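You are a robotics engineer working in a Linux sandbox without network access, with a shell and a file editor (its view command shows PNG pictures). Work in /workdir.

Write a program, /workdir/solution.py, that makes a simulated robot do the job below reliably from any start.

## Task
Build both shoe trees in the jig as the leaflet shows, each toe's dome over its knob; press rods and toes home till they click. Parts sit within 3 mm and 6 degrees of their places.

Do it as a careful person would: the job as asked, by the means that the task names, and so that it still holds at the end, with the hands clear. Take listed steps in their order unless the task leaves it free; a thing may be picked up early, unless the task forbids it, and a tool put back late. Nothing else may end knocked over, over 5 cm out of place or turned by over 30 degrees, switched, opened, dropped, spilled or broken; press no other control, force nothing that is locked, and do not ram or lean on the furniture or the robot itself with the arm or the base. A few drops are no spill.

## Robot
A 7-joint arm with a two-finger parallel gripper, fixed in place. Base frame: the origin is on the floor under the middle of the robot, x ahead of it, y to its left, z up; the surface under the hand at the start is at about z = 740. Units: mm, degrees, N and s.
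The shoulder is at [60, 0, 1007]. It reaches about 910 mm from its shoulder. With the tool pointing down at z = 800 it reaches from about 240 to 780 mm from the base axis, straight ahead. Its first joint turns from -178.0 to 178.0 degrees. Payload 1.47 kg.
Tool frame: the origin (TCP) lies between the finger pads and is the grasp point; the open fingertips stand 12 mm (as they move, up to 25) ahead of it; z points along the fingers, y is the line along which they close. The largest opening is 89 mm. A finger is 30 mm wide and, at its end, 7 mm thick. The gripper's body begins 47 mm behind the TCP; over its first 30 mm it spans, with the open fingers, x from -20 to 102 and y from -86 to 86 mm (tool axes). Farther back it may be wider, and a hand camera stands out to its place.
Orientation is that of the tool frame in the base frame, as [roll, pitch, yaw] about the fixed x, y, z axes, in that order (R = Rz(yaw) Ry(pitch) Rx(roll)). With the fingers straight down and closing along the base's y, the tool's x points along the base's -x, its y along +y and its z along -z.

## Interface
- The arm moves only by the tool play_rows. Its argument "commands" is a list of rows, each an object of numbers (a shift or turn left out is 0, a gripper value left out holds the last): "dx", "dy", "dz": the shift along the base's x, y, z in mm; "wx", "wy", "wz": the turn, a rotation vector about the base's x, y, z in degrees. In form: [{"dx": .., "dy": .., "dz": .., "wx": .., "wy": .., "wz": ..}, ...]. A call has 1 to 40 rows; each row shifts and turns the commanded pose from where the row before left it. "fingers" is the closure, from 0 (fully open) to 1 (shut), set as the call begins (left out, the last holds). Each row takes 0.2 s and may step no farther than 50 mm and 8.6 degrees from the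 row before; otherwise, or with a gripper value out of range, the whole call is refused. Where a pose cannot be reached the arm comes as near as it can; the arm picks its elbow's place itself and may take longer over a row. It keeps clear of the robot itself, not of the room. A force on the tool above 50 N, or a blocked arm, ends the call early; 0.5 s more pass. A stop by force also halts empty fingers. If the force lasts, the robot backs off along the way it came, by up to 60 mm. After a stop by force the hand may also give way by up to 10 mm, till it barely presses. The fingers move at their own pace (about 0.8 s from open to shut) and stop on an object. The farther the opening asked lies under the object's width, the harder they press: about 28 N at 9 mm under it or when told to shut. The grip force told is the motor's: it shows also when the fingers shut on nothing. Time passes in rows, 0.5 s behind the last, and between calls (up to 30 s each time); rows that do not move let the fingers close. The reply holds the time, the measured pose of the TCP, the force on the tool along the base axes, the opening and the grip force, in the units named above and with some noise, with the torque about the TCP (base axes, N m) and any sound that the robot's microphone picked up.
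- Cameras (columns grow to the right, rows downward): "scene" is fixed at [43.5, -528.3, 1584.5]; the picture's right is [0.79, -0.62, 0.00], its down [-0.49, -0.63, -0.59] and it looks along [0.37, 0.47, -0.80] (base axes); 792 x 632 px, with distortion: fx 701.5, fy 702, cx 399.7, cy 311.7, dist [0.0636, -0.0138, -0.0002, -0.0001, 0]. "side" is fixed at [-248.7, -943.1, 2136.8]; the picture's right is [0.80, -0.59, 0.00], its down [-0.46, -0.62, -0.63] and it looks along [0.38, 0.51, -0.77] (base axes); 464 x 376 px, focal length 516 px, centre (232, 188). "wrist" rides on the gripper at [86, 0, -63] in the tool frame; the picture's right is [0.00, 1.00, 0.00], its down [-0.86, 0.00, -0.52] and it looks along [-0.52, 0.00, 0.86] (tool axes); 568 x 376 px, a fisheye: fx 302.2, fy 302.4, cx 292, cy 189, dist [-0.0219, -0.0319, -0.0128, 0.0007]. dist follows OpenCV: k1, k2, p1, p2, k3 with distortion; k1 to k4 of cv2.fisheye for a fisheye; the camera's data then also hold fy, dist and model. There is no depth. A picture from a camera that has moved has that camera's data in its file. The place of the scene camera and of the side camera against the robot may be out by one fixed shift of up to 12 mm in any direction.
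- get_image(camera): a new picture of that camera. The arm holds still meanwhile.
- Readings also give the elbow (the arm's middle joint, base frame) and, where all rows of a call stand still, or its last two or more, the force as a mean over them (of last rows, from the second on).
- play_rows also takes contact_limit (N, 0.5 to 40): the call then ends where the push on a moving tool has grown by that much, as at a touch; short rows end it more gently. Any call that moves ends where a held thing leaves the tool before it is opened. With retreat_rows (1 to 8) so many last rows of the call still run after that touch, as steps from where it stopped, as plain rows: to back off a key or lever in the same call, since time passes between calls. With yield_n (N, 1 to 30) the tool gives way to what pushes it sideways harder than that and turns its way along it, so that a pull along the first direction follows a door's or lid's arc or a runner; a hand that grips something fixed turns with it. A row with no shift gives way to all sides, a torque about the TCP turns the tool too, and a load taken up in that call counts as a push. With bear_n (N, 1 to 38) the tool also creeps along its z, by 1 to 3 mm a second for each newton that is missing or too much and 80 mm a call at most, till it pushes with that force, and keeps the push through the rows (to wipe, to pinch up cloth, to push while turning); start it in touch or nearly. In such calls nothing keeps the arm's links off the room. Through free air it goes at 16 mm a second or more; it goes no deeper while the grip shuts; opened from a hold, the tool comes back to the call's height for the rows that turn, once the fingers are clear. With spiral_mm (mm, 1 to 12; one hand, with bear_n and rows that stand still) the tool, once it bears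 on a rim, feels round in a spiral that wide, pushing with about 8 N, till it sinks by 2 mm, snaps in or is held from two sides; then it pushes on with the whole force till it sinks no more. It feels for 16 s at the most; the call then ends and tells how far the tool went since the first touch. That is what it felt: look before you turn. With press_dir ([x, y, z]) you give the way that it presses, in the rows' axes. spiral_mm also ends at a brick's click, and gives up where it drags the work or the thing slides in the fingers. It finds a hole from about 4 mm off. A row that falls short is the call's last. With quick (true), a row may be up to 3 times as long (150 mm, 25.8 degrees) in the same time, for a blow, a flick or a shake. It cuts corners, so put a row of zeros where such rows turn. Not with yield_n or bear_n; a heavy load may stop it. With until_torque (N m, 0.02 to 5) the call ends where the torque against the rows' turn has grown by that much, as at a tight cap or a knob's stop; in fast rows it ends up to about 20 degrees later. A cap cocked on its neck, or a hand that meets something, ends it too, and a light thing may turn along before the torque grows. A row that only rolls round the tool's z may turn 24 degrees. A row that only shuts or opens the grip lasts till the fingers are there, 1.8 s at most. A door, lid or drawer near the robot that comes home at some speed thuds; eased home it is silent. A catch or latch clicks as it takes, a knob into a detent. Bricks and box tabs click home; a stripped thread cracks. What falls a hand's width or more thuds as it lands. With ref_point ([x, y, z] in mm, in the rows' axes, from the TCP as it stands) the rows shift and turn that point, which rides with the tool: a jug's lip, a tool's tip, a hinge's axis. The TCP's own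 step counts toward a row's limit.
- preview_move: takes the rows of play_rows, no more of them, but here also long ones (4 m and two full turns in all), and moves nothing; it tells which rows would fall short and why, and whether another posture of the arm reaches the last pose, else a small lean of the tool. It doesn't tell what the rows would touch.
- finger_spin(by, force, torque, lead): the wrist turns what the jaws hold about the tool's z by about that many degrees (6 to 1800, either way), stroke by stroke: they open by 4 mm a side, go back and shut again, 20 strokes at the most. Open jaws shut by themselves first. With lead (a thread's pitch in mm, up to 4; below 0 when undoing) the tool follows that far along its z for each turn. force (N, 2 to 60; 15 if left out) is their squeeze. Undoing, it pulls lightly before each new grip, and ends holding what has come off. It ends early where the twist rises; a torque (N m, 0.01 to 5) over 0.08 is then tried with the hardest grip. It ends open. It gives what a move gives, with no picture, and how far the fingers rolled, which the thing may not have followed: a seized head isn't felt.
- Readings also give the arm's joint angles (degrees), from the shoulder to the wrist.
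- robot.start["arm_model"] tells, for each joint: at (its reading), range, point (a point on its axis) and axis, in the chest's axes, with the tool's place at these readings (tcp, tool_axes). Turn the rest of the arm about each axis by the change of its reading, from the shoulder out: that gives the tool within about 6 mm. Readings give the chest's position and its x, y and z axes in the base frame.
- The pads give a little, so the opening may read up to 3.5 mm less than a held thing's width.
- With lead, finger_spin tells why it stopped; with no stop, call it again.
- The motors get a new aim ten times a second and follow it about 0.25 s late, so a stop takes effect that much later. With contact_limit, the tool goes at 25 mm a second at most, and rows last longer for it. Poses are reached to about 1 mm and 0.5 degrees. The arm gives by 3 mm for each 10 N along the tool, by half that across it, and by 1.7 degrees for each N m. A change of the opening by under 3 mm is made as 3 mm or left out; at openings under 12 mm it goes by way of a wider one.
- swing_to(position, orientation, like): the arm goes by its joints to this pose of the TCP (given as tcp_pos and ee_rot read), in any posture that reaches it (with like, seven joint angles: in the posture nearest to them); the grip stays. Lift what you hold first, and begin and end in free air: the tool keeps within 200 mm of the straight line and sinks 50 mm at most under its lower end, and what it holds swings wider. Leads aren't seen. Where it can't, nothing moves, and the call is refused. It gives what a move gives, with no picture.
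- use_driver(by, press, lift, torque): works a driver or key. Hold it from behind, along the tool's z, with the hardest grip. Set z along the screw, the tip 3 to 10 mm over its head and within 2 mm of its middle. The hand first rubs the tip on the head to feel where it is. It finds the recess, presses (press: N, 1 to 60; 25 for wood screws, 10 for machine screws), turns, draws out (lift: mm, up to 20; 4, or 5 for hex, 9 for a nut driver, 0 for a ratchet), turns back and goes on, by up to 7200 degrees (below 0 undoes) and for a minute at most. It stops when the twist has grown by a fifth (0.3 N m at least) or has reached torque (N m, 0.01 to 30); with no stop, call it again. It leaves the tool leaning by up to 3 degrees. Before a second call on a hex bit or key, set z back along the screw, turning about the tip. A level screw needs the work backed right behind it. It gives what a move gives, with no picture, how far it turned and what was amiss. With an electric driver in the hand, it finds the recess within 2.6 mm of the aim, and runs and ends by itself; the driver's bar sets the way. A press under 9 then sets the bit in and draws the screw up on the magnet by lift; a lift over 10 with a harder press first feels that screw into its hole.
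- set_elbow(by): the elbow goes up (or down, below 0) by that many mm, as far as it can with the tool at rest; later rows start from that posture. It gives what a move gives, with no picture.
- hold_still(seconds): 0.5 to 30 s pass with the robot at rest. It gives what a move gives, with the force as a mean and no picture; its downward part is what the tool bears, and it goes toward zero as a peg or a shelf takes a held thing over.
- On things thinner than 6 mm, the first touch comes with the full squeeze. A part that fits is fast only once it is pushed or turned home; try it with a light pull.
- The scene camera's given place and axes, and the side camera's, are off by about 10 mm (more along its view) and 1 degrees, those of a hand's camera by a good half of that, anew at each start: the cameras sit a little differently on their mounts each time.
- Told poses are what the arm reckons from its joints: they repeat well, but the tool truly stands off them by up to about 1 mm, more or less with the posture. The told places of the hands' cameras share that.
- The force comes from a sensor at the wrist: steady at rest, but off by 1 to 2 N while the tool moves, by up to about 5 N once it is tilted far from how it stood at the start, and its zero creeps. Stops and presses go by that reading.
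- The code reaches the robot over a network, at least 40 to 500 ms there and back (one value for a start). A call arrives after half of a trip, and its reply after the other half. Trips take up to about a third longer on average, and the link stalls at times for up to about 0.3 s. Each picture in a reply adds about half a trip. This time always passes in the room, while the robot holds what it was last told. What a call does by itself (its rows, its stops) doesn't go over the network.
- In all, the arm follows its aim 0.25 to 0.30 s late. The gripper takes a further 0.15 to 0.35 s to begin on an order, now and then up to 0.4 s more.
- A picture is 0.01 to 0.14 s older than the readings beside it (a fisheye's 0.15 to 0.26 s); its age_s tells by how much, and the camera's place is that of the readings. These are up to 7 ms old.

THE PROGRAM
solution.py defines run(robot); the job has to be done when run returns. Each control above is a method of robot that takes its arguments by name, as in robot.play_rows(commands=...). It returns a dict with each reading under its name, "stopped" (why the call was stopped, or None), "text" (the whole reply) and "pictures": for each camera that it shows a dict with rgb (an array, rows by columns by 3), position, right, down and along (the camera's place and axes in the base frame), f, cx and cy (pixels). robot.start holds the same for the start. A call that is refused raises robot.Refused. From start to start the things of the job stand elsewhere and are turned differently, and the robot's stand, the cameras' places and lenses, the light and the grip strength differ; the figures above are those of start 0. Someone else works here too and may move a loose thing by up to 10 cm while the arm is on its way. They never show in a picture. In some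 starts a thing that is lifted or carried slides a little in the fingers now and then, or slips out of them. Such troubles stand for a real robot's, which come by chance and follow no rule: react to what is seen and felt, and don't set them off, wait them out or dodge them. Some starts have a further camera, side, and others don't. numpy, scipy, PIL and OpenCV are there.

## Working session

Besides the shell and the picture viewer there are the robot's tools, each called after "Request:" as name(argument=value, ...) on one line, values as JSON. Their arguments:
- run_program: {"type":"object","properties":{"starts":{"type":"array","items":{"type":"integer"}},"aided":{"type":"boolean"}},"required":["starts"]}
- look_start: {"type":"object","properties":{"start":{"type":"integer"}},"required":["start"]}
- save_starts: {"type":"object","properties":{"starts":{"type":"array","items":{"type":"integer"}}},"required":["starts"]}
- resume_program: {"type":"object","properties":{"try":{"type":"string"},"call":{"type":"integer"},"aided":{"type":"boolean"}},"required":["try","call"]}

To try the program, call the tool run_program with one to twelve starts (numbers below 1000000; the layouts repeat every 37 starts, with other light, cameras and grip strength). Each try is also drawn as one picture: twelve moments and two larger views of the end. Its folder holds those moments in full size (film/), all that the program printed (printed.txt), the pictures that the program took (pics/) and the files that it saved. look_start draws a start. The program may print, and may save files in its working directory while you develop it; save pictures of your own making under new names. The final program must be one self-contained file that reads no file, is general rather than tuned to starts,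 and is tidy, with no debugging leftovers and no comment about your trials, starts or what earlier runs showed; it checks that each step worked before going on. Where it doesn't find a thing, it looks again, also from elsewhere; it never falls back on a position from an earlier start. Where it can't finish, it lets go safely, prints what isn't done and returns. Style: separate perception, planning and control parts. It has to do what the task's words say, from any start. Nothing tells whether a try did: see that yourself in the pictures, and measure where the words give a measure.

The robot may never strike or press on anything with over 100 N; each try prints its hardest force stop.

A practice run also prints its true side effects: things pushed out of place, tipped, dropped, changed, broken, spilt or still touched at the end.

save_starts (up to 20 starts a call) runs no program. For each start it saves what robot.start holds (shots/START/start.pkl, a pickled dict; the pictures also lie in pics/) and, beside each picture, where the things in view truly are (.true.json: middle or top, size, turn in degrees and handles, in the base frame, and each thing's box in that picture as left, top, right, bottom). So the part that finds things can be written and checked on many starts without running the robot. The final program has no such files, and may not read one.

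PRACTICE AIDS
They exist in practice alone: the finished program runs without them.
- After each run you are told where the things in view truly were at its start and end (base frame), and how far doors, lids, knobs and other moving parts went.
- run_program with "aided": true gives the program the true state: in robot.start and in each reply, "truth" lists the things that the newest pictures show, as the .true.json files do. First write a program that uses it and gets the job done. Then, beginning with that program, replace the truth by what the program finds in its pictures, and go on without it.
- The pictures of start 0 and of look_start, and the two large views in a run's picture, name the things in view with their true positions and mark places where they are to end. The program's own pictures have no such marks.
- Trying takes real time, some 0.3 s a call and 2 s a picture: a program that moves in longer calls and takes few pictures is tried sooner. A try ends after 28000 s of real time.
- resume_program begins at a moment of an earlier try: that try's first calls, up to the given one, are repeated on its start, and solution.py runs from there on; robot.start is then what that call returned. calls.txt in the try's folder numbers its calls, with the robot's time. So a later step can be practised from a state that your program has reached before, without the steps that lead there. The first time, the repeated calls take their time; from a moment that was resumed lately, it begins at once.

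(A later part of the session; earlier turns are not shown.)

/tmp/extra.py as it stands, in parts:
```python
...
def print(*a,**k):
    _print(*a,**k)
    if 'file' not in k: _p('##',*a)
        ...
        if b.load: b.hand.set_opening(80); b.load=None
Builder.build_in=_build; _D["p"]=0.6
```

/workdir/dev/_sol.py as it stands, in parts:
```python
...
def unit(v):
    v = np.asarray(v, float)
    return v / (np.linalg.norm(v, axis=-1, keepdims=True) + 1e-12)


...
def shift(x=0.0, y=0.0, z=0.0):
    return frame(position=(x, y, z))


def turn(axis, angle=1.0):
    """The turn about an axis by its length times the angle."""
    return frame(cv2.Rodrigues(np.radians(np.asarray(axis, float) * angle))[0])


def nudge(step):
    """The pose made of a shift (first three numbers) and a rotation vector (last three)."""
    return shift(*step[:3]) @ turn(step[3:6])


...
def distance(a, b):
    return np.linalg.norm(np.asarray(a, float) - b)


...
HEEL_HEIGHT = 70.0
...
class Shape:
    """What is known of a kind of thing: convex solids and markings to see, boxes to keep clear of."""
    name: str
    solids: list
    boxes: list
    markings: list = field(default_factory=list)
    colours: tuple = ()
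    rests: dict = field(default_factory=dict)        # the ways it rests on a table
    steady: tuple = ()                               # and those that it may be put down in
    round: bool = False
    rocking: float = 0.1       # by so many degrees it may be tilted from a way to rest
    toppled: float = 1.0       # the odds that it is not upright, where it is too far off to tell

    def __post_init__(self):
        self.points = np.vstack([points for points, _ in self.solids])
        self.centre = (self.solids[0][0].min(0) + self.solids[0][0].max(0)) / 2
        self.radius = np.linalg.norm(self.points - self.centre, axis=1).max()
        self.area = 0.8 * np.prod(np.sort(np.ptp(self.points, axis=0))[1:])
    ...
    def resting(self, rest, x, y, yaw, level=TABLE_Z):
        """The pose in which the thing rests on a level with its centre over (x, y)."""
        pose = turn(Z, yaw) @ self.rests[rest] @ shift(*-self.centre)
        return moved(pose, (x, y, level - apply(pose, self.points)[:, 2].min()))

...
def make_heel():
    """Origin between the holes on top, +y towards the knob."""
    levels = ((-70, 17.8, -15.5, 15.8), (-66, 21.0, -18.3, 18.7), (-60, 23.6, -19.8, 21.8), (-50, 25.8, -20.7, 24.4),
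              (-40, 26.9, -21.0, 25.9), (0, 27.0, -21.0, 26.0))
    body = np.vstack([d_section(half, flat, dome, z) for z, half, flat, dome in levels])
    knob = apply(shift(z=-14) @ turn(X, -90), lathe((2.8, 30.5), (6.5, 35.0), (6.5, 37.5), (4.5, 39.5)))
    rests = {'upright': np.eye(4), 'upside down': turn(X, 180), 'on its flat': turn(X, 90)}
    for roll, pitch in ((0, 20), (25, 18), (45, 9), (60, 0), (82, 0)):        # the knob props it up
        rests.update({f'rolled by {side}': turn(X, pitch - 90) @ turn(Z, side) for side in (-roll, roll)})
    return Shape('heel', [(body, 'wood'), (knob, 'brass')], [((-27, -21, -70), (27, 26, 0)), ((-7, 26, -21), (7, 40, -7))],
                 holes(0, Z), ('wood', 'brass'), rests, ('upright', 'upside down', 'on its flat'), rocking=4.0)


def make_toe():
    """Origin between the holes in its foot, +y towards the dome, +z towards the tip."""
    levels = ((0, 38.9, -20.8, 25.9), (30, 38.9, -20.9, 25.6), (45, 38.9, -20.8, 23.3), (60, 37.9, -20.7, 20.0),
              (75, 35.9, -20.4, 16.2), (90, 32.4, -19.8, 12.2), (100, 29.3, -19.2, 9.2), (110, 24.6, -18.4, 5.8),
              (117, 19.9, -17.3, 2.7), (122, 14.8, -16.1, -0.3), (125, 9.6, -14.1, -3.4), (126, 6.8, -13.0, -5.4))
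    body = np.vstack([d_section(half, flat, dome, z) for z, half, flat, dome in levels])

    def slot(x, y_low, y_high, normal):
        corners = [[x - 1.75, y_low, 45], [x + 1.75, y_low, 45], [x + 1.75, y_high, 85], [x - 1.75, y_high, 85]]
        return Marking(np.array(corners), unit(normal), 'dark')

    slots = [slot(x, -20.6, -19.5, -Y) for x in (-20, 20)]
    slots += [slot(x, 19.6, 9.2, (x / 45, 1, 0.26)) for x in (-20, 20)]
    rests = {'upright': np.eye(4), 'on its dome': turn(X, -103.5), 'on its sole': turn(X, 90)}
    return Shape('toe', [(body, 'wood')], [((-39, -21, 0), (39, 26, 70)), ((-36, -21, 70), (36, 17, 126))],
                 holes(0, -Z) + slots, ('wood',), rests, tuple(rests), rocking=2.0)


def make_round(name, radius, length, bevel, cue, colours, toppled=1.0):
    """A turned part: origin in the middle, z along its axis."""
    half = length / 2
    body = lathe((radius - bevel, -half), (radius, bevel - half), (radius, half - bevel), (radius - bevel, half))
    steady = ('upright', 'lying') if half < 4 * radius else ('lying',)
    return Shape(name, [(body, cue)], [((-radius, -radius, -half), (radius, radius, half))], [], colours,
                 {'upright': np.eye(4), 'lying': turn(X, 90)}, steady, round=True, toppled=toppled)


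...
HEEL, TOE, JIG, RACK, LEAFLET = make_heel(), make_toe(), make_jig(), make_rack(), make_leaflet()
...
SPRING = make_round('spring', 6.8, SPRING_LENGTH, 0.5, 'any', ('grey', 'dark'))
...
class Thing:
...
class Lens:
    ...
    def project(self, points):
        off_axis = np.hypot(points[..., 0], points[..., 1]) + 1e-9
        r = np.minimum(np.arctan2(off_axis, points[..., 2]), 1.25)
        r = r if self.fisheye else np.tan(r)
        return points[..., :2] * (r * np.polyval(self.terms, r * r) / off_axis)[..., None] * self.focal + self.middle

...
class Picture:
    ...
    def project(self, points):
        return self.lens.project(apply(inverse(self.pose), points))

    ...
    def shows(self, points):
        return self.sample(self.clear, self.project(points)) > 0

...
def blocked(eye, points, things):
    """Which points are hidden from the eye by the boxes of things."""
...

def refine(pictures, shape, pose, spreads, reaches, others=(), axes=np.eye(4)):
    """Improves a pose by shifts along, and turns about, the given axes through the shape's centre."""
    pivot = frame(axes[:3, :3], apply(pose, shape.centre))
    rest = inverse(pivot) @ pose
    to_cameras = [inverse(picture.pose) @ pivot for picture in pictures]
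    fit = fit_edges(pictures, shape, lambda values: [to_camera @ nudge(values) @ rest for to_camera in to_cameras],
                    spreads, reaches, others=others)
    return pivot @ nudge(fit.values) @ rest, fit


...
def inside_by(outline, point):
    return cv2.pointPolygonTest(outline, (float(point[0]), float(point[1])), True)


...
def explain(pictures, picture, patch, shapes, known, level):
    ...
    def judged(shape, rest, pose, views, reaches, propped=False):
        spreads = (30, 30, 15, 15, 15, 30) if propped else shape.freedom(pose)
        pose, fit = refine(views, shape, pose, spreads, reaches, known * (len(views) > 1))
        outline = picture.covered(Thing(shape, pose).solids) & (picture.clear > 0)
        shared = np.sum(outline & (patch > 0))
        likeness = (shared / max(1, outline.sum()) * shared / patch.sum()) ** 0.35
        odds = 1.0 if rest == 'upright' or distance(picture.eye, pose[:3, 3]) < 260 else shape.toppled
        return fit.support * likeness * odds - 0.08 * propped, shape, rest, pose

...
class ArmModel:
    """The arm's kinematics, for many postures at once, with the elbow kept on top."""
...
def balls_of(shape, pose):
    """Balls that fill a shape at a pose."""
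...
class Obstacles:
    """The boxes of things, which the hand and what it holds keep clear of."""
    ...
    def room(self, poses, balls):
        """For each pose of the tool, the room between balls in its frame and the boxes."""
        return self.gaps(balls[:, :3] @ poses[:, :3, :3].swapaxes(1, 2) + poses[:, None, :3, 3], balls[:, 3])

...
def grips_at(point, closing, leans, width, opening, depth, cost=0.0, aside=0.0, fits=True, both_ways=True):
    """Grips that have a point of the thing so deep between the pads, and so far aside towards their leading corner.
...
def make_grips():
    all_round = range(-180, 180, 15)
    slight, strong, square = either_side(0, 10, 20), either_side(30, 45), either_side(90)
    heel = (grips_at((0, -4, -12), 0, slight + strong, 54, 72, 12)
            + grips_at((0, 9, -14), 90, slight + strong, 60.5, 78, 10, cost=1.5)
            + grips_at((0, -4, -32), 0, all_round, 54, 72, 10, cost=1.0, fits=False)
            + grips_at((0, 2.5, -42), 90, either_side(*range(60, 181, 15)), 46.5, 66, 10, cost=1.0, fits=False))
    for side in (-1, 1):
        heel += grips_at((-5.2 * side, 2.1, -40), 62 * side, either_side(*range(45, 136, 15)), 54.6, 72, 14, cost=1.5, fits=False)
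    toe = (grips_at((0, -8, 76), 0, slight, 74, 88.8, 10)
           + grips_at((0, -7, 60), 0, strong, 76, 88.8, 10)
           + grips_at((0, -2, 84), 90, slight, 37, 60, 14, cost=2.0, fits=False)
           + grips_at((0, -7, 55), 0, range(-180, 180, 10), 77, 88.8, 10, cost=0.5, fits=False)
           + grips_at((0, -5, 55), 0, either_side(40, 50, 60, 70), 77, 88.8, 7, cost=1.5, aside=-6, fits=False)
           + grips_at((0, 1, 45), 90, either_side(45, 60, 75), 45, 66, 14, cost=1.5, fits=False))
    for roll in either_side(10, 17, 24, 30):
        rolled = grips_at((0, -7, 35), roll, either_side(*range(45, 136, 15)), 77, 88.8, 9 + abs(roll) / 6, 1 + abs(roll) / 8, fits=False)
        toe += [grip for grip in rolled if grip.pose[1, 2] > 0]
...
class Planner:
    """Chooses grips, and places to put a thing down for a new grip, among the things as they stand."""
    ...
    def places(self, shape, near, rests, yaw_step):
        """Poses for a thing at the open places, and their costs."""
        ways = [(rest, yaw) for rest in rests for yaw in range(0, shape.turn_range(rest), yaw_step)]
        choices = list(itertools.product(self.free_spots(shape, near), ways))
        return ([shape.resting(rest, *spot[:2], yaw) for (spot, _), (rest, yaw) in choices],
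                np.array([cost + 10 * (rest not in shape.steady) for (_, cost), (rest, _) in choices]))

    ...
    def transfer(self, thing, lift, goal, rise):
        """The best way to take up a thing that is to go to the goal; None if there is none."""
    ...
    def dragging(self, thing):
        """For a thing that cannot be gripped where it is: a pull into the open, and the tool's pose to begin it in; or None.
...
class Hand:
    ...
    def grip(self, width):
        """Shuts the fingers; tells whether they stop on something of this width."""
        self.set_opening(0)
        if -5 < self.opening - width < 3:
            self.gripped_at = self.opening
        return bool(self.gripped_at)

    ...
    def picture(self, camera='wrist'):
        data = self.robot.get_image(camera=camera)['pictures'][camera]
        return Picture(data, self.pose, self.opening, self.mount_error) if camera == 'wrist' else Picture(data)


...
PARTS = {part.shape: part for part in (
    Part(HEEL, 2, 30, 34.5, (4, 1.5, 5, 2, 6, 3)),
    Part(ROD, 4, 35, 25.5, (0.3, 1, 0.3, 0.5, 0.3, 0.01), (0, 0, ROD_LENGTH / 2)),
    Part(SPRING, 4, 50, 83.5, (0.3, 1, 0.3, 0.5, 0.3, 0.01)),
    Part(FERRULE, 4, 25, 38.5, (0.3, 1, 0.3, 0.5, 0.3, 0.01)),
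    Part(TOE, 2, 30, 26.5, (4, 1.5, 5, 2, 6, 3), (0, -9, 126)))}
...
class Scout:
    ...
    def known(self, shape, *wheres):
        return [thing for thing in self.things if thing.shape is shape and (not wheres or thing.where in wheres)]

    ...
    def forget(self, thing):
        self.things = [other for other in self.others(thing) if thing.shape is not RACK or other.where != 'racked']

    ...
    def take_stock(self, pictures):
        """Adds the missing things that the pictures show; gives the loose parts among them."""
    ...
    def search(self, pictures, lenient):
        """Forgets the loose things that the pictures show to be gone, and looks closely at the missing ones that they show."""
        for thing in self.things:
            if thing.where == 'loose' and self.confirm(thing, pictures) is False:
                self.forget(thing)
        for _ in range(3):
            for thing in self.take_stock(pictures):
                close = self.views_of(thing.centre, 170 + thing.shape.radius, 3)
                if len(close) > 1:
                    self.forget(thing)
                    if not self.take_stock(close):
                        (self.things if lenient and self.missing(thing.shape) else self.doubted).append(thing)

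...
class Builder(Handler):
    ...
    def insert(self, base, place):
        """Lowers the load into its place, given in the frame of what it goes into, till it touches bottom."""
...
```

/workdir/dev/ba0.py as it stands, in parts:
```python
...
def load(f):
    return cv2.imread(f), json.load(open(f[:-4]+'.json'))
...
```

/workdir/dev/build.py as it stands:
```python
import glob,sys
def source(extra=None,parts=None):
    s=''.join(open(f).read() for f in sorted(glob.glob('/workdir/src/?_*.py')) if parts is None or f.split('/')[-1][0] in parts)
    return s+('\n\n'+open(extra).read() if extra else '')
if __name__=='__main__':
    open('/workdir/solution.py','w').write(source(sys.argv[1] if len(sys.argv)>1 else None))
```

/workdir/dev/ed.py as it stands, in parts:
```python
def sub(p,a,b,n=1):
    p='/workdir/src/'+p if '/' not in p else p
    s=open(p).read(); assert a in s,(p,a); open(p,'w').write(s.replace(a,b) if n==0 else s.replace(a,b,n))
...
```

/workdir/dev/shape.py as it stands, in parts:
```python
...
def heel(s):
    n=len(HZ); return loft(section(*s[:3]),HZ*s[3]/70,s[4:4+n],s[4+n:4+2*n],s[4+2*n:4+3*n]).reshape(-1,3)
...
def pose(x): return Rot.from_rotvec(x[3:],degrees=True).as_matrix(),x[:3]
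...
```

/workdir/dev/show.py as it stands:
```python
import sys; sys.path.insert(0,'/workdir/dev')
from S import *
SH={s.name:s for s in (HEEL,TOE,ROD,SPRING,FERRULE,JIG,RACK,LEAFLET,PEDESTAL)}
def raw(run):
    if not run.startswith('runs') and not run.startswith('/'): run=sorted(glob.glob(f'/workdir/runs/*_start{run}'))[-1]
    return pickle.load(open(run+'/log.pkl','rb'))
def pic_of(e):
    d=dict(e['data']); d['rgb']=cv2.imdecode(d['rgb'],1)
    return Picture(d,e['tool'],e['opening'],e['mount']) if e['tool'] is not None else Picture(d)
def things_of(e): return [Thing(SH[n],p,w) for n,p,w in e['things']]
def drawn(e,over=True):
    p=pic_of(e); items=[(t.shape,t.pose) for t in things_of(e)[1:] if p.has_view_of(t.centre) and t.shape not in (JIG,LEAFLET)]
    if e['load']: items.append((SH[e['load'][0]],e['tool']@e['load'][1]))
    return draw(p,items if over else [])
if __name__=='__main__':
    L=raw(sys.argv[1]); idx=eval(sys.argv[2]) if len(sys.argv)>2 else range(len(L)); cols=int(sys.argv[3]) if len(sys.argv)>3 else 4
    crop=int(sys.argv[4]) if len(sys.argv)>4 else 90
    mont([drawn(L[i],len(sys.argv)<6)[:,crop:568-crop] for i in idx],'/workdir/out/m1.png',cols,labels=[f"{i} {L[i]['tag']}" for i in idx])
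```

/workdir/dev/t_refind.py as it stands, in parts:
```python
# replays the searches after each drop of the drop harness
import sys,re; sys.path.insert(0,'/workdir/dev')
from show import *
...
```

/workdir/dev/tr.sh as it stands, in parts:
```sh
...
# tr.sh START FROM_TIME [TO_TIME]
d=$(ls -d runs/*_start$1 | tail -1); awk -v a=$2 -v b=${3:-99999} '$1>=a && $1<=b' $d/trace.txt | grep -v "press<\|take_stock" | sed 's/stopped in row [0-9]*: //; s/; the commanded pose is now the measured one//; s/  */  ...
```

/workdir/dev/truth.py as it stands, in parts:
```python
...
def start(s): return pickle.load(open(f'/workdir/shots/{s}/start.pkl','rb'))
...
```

```bash
cd /workdir && cat > /tmp/e.py <<'E'
import sys; sys.path.insert(0,'/workdir/dev')
from ed import *
sub('c_see.py','''def refine(pictures''','''def coiling(picture, pose, others=()):
    """How clearly, from 0 to 1, a picture shows the stripes of a spring's coils at a pose."""
    centre, axis = pose[:3, 3], pose[:3, 2]
    across = unit(np.cross(axis, centre - picture.eye))
    points = centre + np.arange(-18, 18, 0.4)[:, None] * axis + np.linspace(-4.5, 4.5, 5)[:, None, None] * across
    light = np.log(cv2.remap(picture.rgb, np.float32(picture.project(points)), None, cv2.INTER_LINEAR).mean(2) + 20)
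    stripes = np.abs(gaussian_filter1d(light, 1) - gaussian_filter1d(light, 5))
    stripes = stripes[picture.shows(points) & ~blocked(picture.eye, points.reshape(-1, 3), others).reshape(stripes.shape)]
    return np.interp(np.percentile(stripes, 60), (0.015, 0.06), (0, 1)) if len(stripes) > 100 else 0.0


def refine(pictures''')
sub('c_see.py','''    return pivot @ nudge(fit.values) @ rest, fit
''','''    pose = pivot @ nudge(fit.values) @ rest
    if shape is SPRING:        # its outline is ragged, so its coils count too
        beside = [other for other in others if distance(other.centre[:2], pose[:2, 3]) > 5]
        fit.support += 0.5 * (1 - fit.support) * np.mean([coiling(picture, pose, beside) for picture in pictures])
    return pose, fit
''')
sub('c_see.py',"""        odds = 1.0 if rest == 'upright' or distance(picture.eye, pose[:3, 3]) < 260 else shape.toppled
""","""        if distance(picture.eye, pose[:3, 3]) > 260:
            odds = 1.0 if rest == 'upright' else shape.toppled
        else:
            odds = 0.7 + 0.3 * coiling(picture, pose) if shape is SPRING else 1.0
""")
sub('f_job.py','''                    if not self.take_stock(close):
''','''                    for other in self.take_stock(close):
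                        if distance(other.centre, thing.centre) > 60:
                            self.forget(other)
                    if not any(distance(other.centre, thing.centre) <= 60 for other in self.known(thing.shape, 'loose', 'racked')):
''')
# steady rests with costs; grips on the heel's ends
sub('b_things.py',"    steady: tuple = ()                               # and those that it may be put down in\n","    steady: dict = field(default_factory=dict)       # those that it may be put down in, and at what cost\n")
sub('b_things.py',"""    return Shape('heel',""","""    steady = {'upright': 0, 'upside down': 0, 'on its flat': 0, 'rolled by -82': 2, 'rolled by 82': 2}
    return Shape('heel',""")
sub('b_things.py',"rests, ('upright', 'upside down', 'on its flat'), rocking","rests, steady, rocking")
sub('b_things.py',"rests, tuple(rests), rocking","rests, dict.fromkeys(rests, 0), rocking")
sub('b_things.py',"steady = ('upright', 'lying') if half < 4 * radius else ('lying',)","steady = {'upright': 0, 'lying': 1} if half < 4 * radius else {'lying': 0}")
sub('d_plan.py',"cost + 10 * (rest not in shape.steady)","cost + shape.steady.get(rest, 10)")
sub('d_plan.py',"""    toe = (grips_at((0, -8, 76)""","""    for grip in grips_at((0, 0, 0), 0, all_round, HEEL_HEIGHT, 88.8, 5, cost=2.0, fits=False):
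        grip.pose = shift(0, -1, -HEEL_HEIGHT / 2) @ turn(Y, 90) @ grip.pose
        heel.append(grip)
    toe = (grips_at((0, -8, 76)""")
E
python3 /tmp/e.py; cat > dev/t_heel.py <<'E'
# share of dropped poses for which there is a plan, by rest
import sys; sys.path.insert(0,'/workdir/dev')
from show import *
from _sol import PARTS
st=pickle.load(open('shots/0/start.pkl','rb')); arm=ArmModel(st); shape=SH[sys.argv[1]]; rng=np.random.default_rng(0); res={}; t0=time.time(); n=0
for s in sys.argv[3:]:
    L=raw(s); e=[e for e in L if e['load'] and e['load'][0]==shape.name][0]
    T=things_of(e); jig=[t for t in T if t.shape is JIG][0]; src=e['tool'][:3,3]
    goal=jig.pose@shift(75,0,85+(57 if shape is TOE else 0)); P=Planner(arm,Obstacles(T),e['table'],[])
    for rest in shape.rests:
        if rest=='upright': continue
        k=0
        while k<int(sys.argv[2]):
            c=src+rng.uniform(0,1)*(goal[:3,3]-src)+rng.normal(0,70,3); th=Thing(shape,shape.resting(rest,c[0],c[1],rng.uniform(0,360)))
            if P.obstacles.room(th.pose[None],balls_of(shape,np.eye(4)))[0]<0 or inside_by(e['table'],c)<30: continue
            tr=P.transfer(th,30,goal,46); k+=1; n+=1
            res.setdefault(rest.replace('-',''),[]).append('%.0f'%tr.cost if tr else 'drag' if P.dragging(th) else 'NONE')
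for k,v in res.items(): print(k,' '.join(v))
print('cpu/plan',round((time.time()-t0)/n,1))
E
python3 dev/t_heel.py heel 2 55 57 58; python3 dev/t_refind.py runs/023_start56 | grep spring
```

```text
upside down 16 16 12 15 14 15
on its flat 9 6 5 5 7 7
rolled by 0 drag 6 16 5 3 6
rolled by 25 5 5 6 19 13 2 3 8 8 7 8 15
rolled by 45 16 15 13 14 12 12 13 15 12 13 13 16
rolled by 60 13 12 13 14 12 13 13 13 12 14 13 13
rolled by 82 13 13 14 12 11 11 12 12 7 12 7 5
cpu/plan 3.9
023_start56 59 spring loose err [-0.6 -0.2  0.8] z 7 tilt 90 90 0.9s
023_start56 82 spring loose err [-0.4  0.   0.6] z 7 tilt 90 90 3.5s
```

```bash
cd /workdir && sed -i 's/_D\["p"\]=0.6/_D["p"]=0.5/' dev/x_drop.py; cat dev/log.py dev/x_drop.py > /tmp/extra.py; python3 dev/build.py /tmp/extra.py; python3 -c "import solution"; rm -f trace.txt; python3 dev/t_plan.py 46 42 | cut -c1-100
```

```text
46 cost 4.3 rest [-0. -0.  1.] edge 264 min 264 -> 276 top 155 len 339 cpu 7.9 0.2
46 cost 0.0 final edge 276 min 211 -> 211 top 250 len 320 cpu 2.8 0.3
46 cost 5.6 rest [-0. -0.  1.] edge 229 min 196 -> 196 top 245 len 584 cpu 5.2 1.0
46 cost 0.0 final edge 196 min 196 -> 210 top 290 len 402 cpu 0.2 0.2
42 cost 8.5 rest [0. 0. 1.] edge 86 min 86 -> 184 top 294 len 876 cpu 8.8 1.3
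42 cost 0.0 final edge 184 min 181 -> 211 top 248 len 559 cpu 3.0 0.2
42 cost 9.4 rest [ 0.  -1.  -0.2] edge 262 min 262 -> 266 top 46 len 12 cpu 5.8 0.1
42 cost 5.8 rest [-0. -0.  1.] edge 266 min 194 -> 194 top 116 len 145 cpu 5.8 0.1
42 cost 0.0 final edge 194 min 194 -> 211 top 249 len 494 cpu 0.2 0.2
```

Request:
run_program(starts=[60,62,63,64,65], aided=true)

```text
start 60: the program ran to its end; ended at 2069 s after 1064 calls; force stops 0; side effects: none; picture: runs/024_start60/film.png
truly, at the start (base frame, mm): heel block middle [458.0, 412.0, 775.0], turned -69.0 degrees; coil spring middle [586.0, 56.0, 790.0], turned 131.0 degrees; spring ferrule middle [338.0, 125.0, 746.0], turned 79.0 degrees; coil spring middle [612.0, 26.0, 790.0], turned 131.0 degrees; spring ferrule middle [653.0, 244.0, 746.0], turned 167.0 degrees; heel block middle [177.0, 574.0, 775.0], turned -11.0 degrees; coil spring middle [638.0, -5.0, 790.0], turned 131.0 degrees; spring ferrule middle [370.0, 190.0, 746.0], turned -117.0 degrees; coil spring middle [664.0, -35.0, 790.0], turned 131.0 degrees; spring ferrule middle [612.0, -55.0, 746.0], turned -49.0 degrees; brass rod middle [623.0, 87.0, 799.0], turned 131.0 degrees; brass rod middle [649.0, 57.0, 799.0], turned 131.0 degrees; toe block middle [232.0, 289.0, 755.0], turned 48.0 degrees; brass rod middle [675.0, 26.0, 799.0], turned 131.0 degrees; brass rod middle [701.0, -4.0, 799.0], turned 131.0 degrees; toe block middle [277.0, 409.0, 755.0], turned -148.0 degrees
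truly, at the end (base frame, mm): heel block middle [399.0, 295.0, 791.0], turned -47.0 degrees; coil spring middle [504.0, 205.0, 848.0], turned 175.0 degrees; spring ferrule middle [503.0, 205.0, 877.0], turned -25.0 degrees; coil spring middle [612.0, 25.0, 790.0], turned 128.0 degrees; spring ferrule middle [523.0, 186.0, 877.0], turned -148.0 degrees; heel block middle [507.0, 188.0, 791.0], turned -44.0 degrees; coil spring middle [415.0, 291.0, 848.0], turned -80.0 degrees; spring ferrule middle [416.0, 291.0, 877.0], turned -8.0 degrees; coil spring middle [523.0, 185.0, 848.0], turned -33.0 degrees; spring ferrule middle [711.0, -5.0, 775.0], turned -9.0 degrees; brass rod middle [503.0, 204.0, 855.0], turned 15.0 degrees; brass rod middle [523.0, 185.0, 855.0], turned 0.0 degrees; toe block middle [232.0, 289.0, 755.0], turned 48.0 degrees; brass rod middle [367.0, 198.0, 743.0], turned -127.0 degrees; brass rod middle [416.0, 291.0, 855.0], turned -16.0 degrees; toe block middle [277.0, 409.0, 755.0], turned -148.0 degrees
Trouble with a heel: it slipped in the fingers.
Trouble with a rod: it slipped in the fingers.
Trouble with a rod: it slipped in the fingers.
STUCK no more rods are to be found
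Trouble with a ferrule: it slipped in the fingers.
Trouble with a ferrule: it was not between the fingers.
Trouble with a ferrule: it was not between the fingers.
Trouble with a ferrule: it was not between the fingers.
Trouble with a ferrule: it was not between the fingers.
Trouble with a ferrule: it was not between the fingers.
Trouble with a ferrule: it was not between the fingers.
Trouble with a ferrule: it was not between the fingers.
Trouble with a ferrule: it was not between the fingers.
Trouble with a ferrule: it was not between the fingers.
Trouble with a ferrule: it was not between the fingers.
Trouble with a ferrule: it was not between the fingers.
Trouble with a ferrule: it was not between the fingers.
Trouble with a ferrule: it was not between the fingers.
Trouble with a ferrule: it was not between the fingers.
Trouble with a ferrule: it was not between the fingers.
Both shoe trees are built.

start 62: the program ran to its end; ended at 1336 s after 731 calls; force stops 0; side effects: none; picture: runs/024_start62/film.png
truly, at the start (base frame, mm): heel block middle [716.0, 220.0, 775.0], turned 113.0 degrees; coil spring middle [599.0, -377.0, 790.0], turned 68.0 degrees; spring ferrule middle [469.0, -533.0, 746.0], turned 126.0 degrees; coil spring middle [584.0, -414.0, 790.0], turned 68.0 degrees; spring ferrule middle [425.0, -384.0, 746.0], turned 165.0 degrees; heel block middle [376.0, -90.0, 775.0], turned 10.0 degrees; coil spring middle [569.0, -451.0, 790.0], turned 68.0 degrees; spring ferrule middle [468.0, -624.0, 746.0], turned -16.0 degrees; coil spring middle [554.0, -488.0, 790.0], turned 68.0 degrees; spring ferrule middle [658.0, -157.0, 746.0], turned -39.0 degrees; brass rod middle [644.0, -395.0, 799.0], turned 68.0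 degrees; brass rod middle [629.0, -432.0, 799.0], turned 68.0 degrees; toe block middle [731.0, 70.0, 755.0], turned 130.0 degrees; brass rod middle [614.0, -469.0, 799.0], turned 68.0 degrees; brass rod middle [598.0, -506.0, 799.0], turned 68.0 degrees; toe block middle [391.0, 22.0, 755.0], turned -77.0 degrees
truly, at the end (base frame, mm): heel block middle [490.0, -125.0, 791.0], turned -90.0 degrees; coil spring middle [583.0, -351.0, 762.0], turned 32.0 degrees; spring ferrule middle [499.0, -139.0, 877.0], turned 66.0 degrees; coil spring middle [501.0, -289.0, 848.0], turned 113.0 degrees; spring ferrule middle [501.0, -288.0, 877.0], turned -121.0 degrees; heel block middle [491.0, -274.0, 791.0], turned -91.0 degrees; coil spring middle [501.0, -260.0, 848.0], turned -105.0 degrees; spring ferrule middle [501.0, -261.0, 877.0], turned 109.0 degrees; coil spring middle [499.0, -140.0, 848.0], turned 105.0 degrees; spring ferrule middle [733.0, -172.0, 747.0], turned -45.0 degrees; brass rod middle [500.0, -139.0, 855.0], turned 104.0 degrees; brass rod middle [500.0, -111.0, 855.0], turned 164.0 degrees; toe block middle [498.0, -274.0, 946.0], turned -93.0 degrees; brass rod middle [500.0, -288.0, 855.0], turned -136.0 degrees; brass rod middle [501.0, -260.0, 855.0], turned 30.0 degrees; toe block middle [391.0, 22.0, 755.0], turned -77.0 degrees
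Trouble with a rod: it slipped in the fingers.
Trouble with a rod: it is not where it was.
Trouble with a rod: it is not where it was.
Trouble with a rod: the hand cannot get at it.
Trouble with a spring: it slipped in the fingers.
STUCK no more springs are to be found
Trouble with a ferrule: it slipped in the fingers.
Trouble with a ferrule: it slipped in the fingers.
Both shoe trees are built.

start 63: the program ran to its end; ended at 1149 s after 624 calls; force stops 1, the hardest at 62 N; side effects: none; picture: runs/024_start63/film.png
truly, at the start (base frame, mm): heel block middle [361.0, 670.0, 775.0], turned 5.0 degrees; coil spring middle [509.0, 252.0, 790.0], turned 171.0 degrees; spring ferrule middle [354.0, 354.0, 746.0], turned 59.0 degrees; coil spring middle [548.0, 246.0, 790.0], turned 171.0 degrees; spring ferrule middle [531.0, 479.0, 746.0], turned -101.0 degrees; heel block middle [141.0, 602.0, 775.0], turned -100.0 degrees; coil spring middle [588.0, 240.0, 790.0], turned 171.0 degrees; spring ferrule middle [388.0, 280.0, 746.0], turned 73.0 degrees; coil spring middle [627.0, 233.0, 790.0], turned 171.0 degrees; spring ferrule middle [737.0, 187.0, 746.0], turned 113.0 degrees; brass rod middle [517.0, 300.0, 799.0], turned 171.0 degrees; brass rod middle [556.0, 293.0, 799.0], turned 171.0 degrees; toe block middle [454.0, 601.0, 755.0], turned 136.0 degrees; brass rod middle [596.0, 287.0, 799.0], turned 171.0 degrees; brass rod middle [635.0, 281.0, 799.0], turned 171.0 degrees; toe block middle [225.0, 755.0, 755.0], turned -153.0 degrees
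truly, at the end (base frame, mm): heel block middle [330.0, 506.0, 791.0], turned -44.0 degrees; coil spring middle [327.0, 523.0, 848.0], turned -121.0 degrees; spring ferrule middle [453.0, 397.0, 877.0], turned -34.0 degrees; coil spring middle [347.0, 503.0, 848.0], turned -167.0 degrees; spring ferrule middle [327.0, 523.0, 877.0], turned -52.0 degrees; heel block middle [436.0, 399.0, 791.0], turned -44.0 degrees; coil spring middle [432.0, 416.0, 848.0], turned -31.0 degrees; spring ferrule middle [432.0, 415.0, 877.0], turned -85.0 degrees; coil spring middle [452.0, 396.0, 848.0], turned 178.0 degrees; brass rod middle [432.0, 416.0, 855.0], turned -148.0 degrees; brass rod middle [326.0, 522.0, 855.0], turned -47.0 degrees; toe block middle [335.0, 511.0, 946.0], turned -44.0 degrees; brass rod middle [452.0, 396.0, 855.0], turned -133.0 degrees; brass rod middle [346.0, 503.0, 855.0], turned 77.0 degrees; toe block middle [441.0, 404.0, 946.0], turned -41.0 degrees; shoe tree jig middle [389.0, 460.0, 765.0], turned -45.0 degrees
Trouble with a rod: it slipped in the fingers.
Trouble with a ferrule: it slipped in the fingers.
Trouble with a ferrule: it slipped in the fingers.
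Trouble with a toe: it slipped in the fingers.
Trouble with a toe: it slipped in the fingers.
Both shoe trees are built.

start 64: the program ran to its end; ended at 1376 s after 701 calls; force stops 0; side effects: none; picture: runs/024_start64/film.png
truly, at the start (base frame, mm): heel block middle [336.0, 280.0, 775.0], turned 173.0 degrees; coil spring middle [635.0, -56.0, 790.0], turned 72.0 degrees; spring ferrule middle [430.0, -185.0, 746.0], turned -178.0 degrees; coil spring middle [623.0, -94.0, 790.0], turned 72.0 degrees; spring ferrule middle [589.0, 77.0, 746.0], turned -6.0 degrees; heel block middle [366.0, 137.0, 775.0], turned 160.0 degrees; coil spring middle [610.0, -132.0, 790.0], turned 72.0 degrees; spring ferrule middle [398.0, -231.0, 746.0], turned 109.0 degrees; coil spring middle [598.0, -170.0, 790.0], turned 72.0 degrees; spring ferrule middle [502.0, -207.0, 746.0], turned 43.0 degrees; brass rod middle [681.0, -71.0, 799.0], turned 72.0 degrees; brass rod middle [668.0, -109.0, 799.0], turned 72.0 degrees; toe block middle [311.0, 426.0, 755.0], turned -95.0 degrees; brass rod middle [656.0, -147.0, 799.0], turned 72.0 degrees; brass rod middle [644.0, -185.0, 799.0], turned 72.0 degrees; toe block middle [533.0, 337.0, 755.0], turned 177.0 degrees
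truly, at the end (base frame, mm): heel block middle [491.0, -25.0, 791.0], turned -90.0 degrees; coil spring middle [501.0, 140.0, 848.0], turned -142.0 degrees; coil spring middle [501.0, 111.0, 848.0], turned -38.0 degrees; spring ferrule middle [500.0, -11.0, 877.0], turned -139.0 degrees; heel block middle [491.0, 125.0, 791.0], turned -90.0 degrees; coil spring middle [501.0, -10.0, 848.0], turned -56.0 degrees; coil spring middle [500.0, -39.0, 848.0], turned -55.0 degrees; spring ferrule middle [500.0, -39.0, 877.0], turned 27.0 degrees; brass rod middle [500.0, 111.0, 855.0], turned -60.0 degrees; brass rod middle [501.0, -11.0, 855.0], turned -75.0 degrees; toe block middle [498.0, -25.0, 946.0], turned -90.0 degrees; brass rod middle [501.0, -39.0, 855.0], turned 121.0 degrees; brass rod middle [500.0, 139.0, 855.0], turned -7.0 degrees; toe block middle [498.0, 125.0, 946.0], turned -90.0 degrees; shoe tree jig middle [500.0, 50.0, 765.0], turned -90.0 degrees
Trouble with a heel: it was not between the fingers.
Trouble with a rod: it slipped in the fingers.
Trouble with a rod: it slipped in the fingers.
Trouble with a spring: it slipped in the fingers.
Trouble with a ferrule: it slipped in the fingers.
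Trouble with a ferrule: it slipped in the fingers.
Trouble with a ferrule: it slipped in the fingers.
Trouble with a toe: it slipped in the fingers.
Trouble with a toe: it slipped in the fingers.
Both shoe trees are built.

start 65: the program ran to its end; ended at 1193 s after 636 calls; force stops 0; side effects: none; picture: runs/024_start65/film.png
truly, at the start (base frame, mm): heel block middle [494.0, 33.0, 775.0], turned -84.0 degrees; coil spring middle [411.0, -390.0, 790.0], turned 104.0 degrees; spring ferrule middle [297.0, -225.0, 746.0], turned -170.0 degrees; coil spring middle [420.0, -429.0, 790.0], turned 104.0 degrees; spring ferrule middle [338.0, -93.0, 746.0], turned -145.0 degrees; heel block middle [609.0, 75.0, 775.0], turned -174.0 degrees; coil spring middle [429.0, -468.0, 790.0], turned 104.0 degrees; spring ferrule middle [623.0, -268.0, 746.0], turned -163.0 degrees; coil spring middle [439.0, -507.0, 790.0], turned 104.0 degrees; spring ferrule middle [305.0, -481.0, 746.0], turned 35.0 degrees; brass rod middle [457.0, -379.0, 799.0], turned 104.0 degrees; brass rod middle [467.0, -418.0, 799.0], turned 104.0 degrees; toe block middle [331.0, 134.0, 755.0], turned 95.0 degrees; brass rod middle [476.0, -457.0, 799.0], turned 104.0 degrees; brass rod middle [486.0, -496.0, 799.0], turned 104.0 degrees; toe block middle [512.0, 196.0, 755.0], turned -37.0 degrees
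truly, at the end (base frame, mm): heel block middle [441.0, -75.0, 791.0], turned -90.0 degrees; coil spring middle [451.0, -61.0, 848.0], turned -6.0 degrees; coil spring middle [451.0, -89.0, 848.0], turned -150.0 degrees; heel block middle [441.0, -225.0, 791.0], turned -90.0 degrees; coil spring middle [450.0, -211.0, 848.0], turned 104.0 degrees; coil spring middle [451.0, -239.0, 848.0], turned 87.0 degrees; spring ferrule middle [450.0, -211.0, 877.0], turned -56.0 degrees; brass rod middle [451.0, -61.0, 855.0], turned -46.0 degrees; brass rod middle [450.0, -239.0, 855.0], turned -60.0 degrees; toe block middle [448.0, -75.0, 946.0], turned -91.0 degrees; brass rod middle [450.0, -211.0, 855.0], turned -179.0 degrees; brass rod middle [450.0, -89.0, 855.0], turned 13.0 degrees; toe block middle [448.0, -225.0, 946.0], turned -90.0 degrees; shoe tree jig middle [450.0, -150.0, 765.0], turned -90.0 degrees
Trouble with a heel: it slipped in the fingers.
Trouble with a rod: it slipped in the fingers.
Trouble with a spring: it slipped in the fingers.
Trouble with a ferrule: it was not between the fingers.
Both shoe trees are built.
```

```bash
cd /workdir && grep -h "limit at\|blocked" -B4 runs/024_start63/trace.txt | sed 's/  */ /g' | cut -c1-150; for s in 60 64 65; do echo "== $s"; grep -B4 "not between" runs/024_start$s/trace.txt | grep "approach \|take" | sed 's/  */ /g; s/stopped in row [0-9]*: //' | cut -c1-110 | head -9; done; grep -h "DROP\|LANDED" runs/024_start6[02]/trace.txt | sed 's/  */ /g' | cut -c1-90 | grep "rod\|spring"
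```

```text
776 #115 confirm<drag ferrule [ 0.7 0.7 -0. -0. -0. -0. -0.1] 0.73 26
776 #115 confirm<drag ferrule [ 0.8 0.8 -0. -0. -0. -0. -0.1] 0.77 26
780 set_opening<drag [399.5 686.9 863.8] F [ 0.6 0.6 -1.5] w 0.0 
787 feel<drag [415. 732.5 781.7] F [ 0.3 1. -0.3] w 0.0 stopped in row 22: TOUCH 
795 drag<fetch [341.8 641.5 767.1] F [ 0. 0.8 -0.9] w 0.0 stopped in row 1: the arm was blocked (hand on something outside); the commanded pose is now
== 60
891 approach ferrule [362.6 179.7 745.6] cost 1.7 final True w 16 z [-0. -0. -1.]
902 #133 confirm<approach ferrule [ 0.1 -0.4 0. -0. 0. -0. 0.1] 1.0 32
908 feel<take [363.3 179.9 771.8] F [-0.3 -0.3 -0.3] w 27.9 TOUCH 
910 #134 confirm<take ferrule [-0. -0.1 0. 0. 0. -0. -0. ] 0.99 47
964 approach ferrule [362.8 179.4 746.1] cost 1.7 final True w 16 z [-0. 0. -1.]
972 #145 confirm<approach ferrule [-0.1 0.1 0. -0. 0. 0. -0. ] 1.0 32
980 feel<take [363.5 179.7 771.8] F [-0.2 -0.2 0.3] w 27.9 TOUCH 
981 #146 confirm<take ferrule [ 0.3 -0.5 -0. 0. 0. 0.1 -0.1] 0.96 47
1037 approach ferrule [363. 179.3 746.1] cost 1.7 final True w 16 z [-0. 0. -1.]
== 64
51 approach heel [335.3 273.3 774.9] cost 0.7 final True w 54 z [-0. 0. -1.]
61 #11 confirm<approach heel [ 0.1 -0.1 -0. 0. 0. -0.6 -0.3] 0.99 158
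68 #12 confirm<take heel [0. 0. 0. 0. 0. 0. 0.] 0.0 218
== 65
873 approach ferrule [ 296.7 -225.1 745.7] cost 2.2 final True w 16 z [-0.2 0.1 -1. ]
880 #126 confirm<approach ferrule [ 0.3 -0.5 -0. 0. 0. 0. -0.1] 1.0 35
887 feel<take [ 295.5 -224.6 767.3] F [-0.3 0.1 0.3] w 27.5 TOUCH 
888 #127 confirm<take ferrule [0. 0. 0. 0. 0. 0. 0.] 0.0 55
277 DROP rod [-165.7 -38.1 271.2]
338 LANDED rod [-178.9 18.9 21.3] tilt 69 found pics 37 49
467 DROP rod [ 88.6 0.1 233.5]
564 LANDED rod [ 31.2 101.3 3.3] tilt 90 NOT FOUND pics 62 82
142 DROP rod [-214.7 -111.1 160.6]
170 LANDED rod [-230.5 -163.4 25. ] tilt 116 found pics 24 29
662 DROP spring [-151.1 -82.6 158.1]
779 LANDED spring [-151.4 -82.5 21.1] tilt 0 NOT FOUND pics 111 133
```

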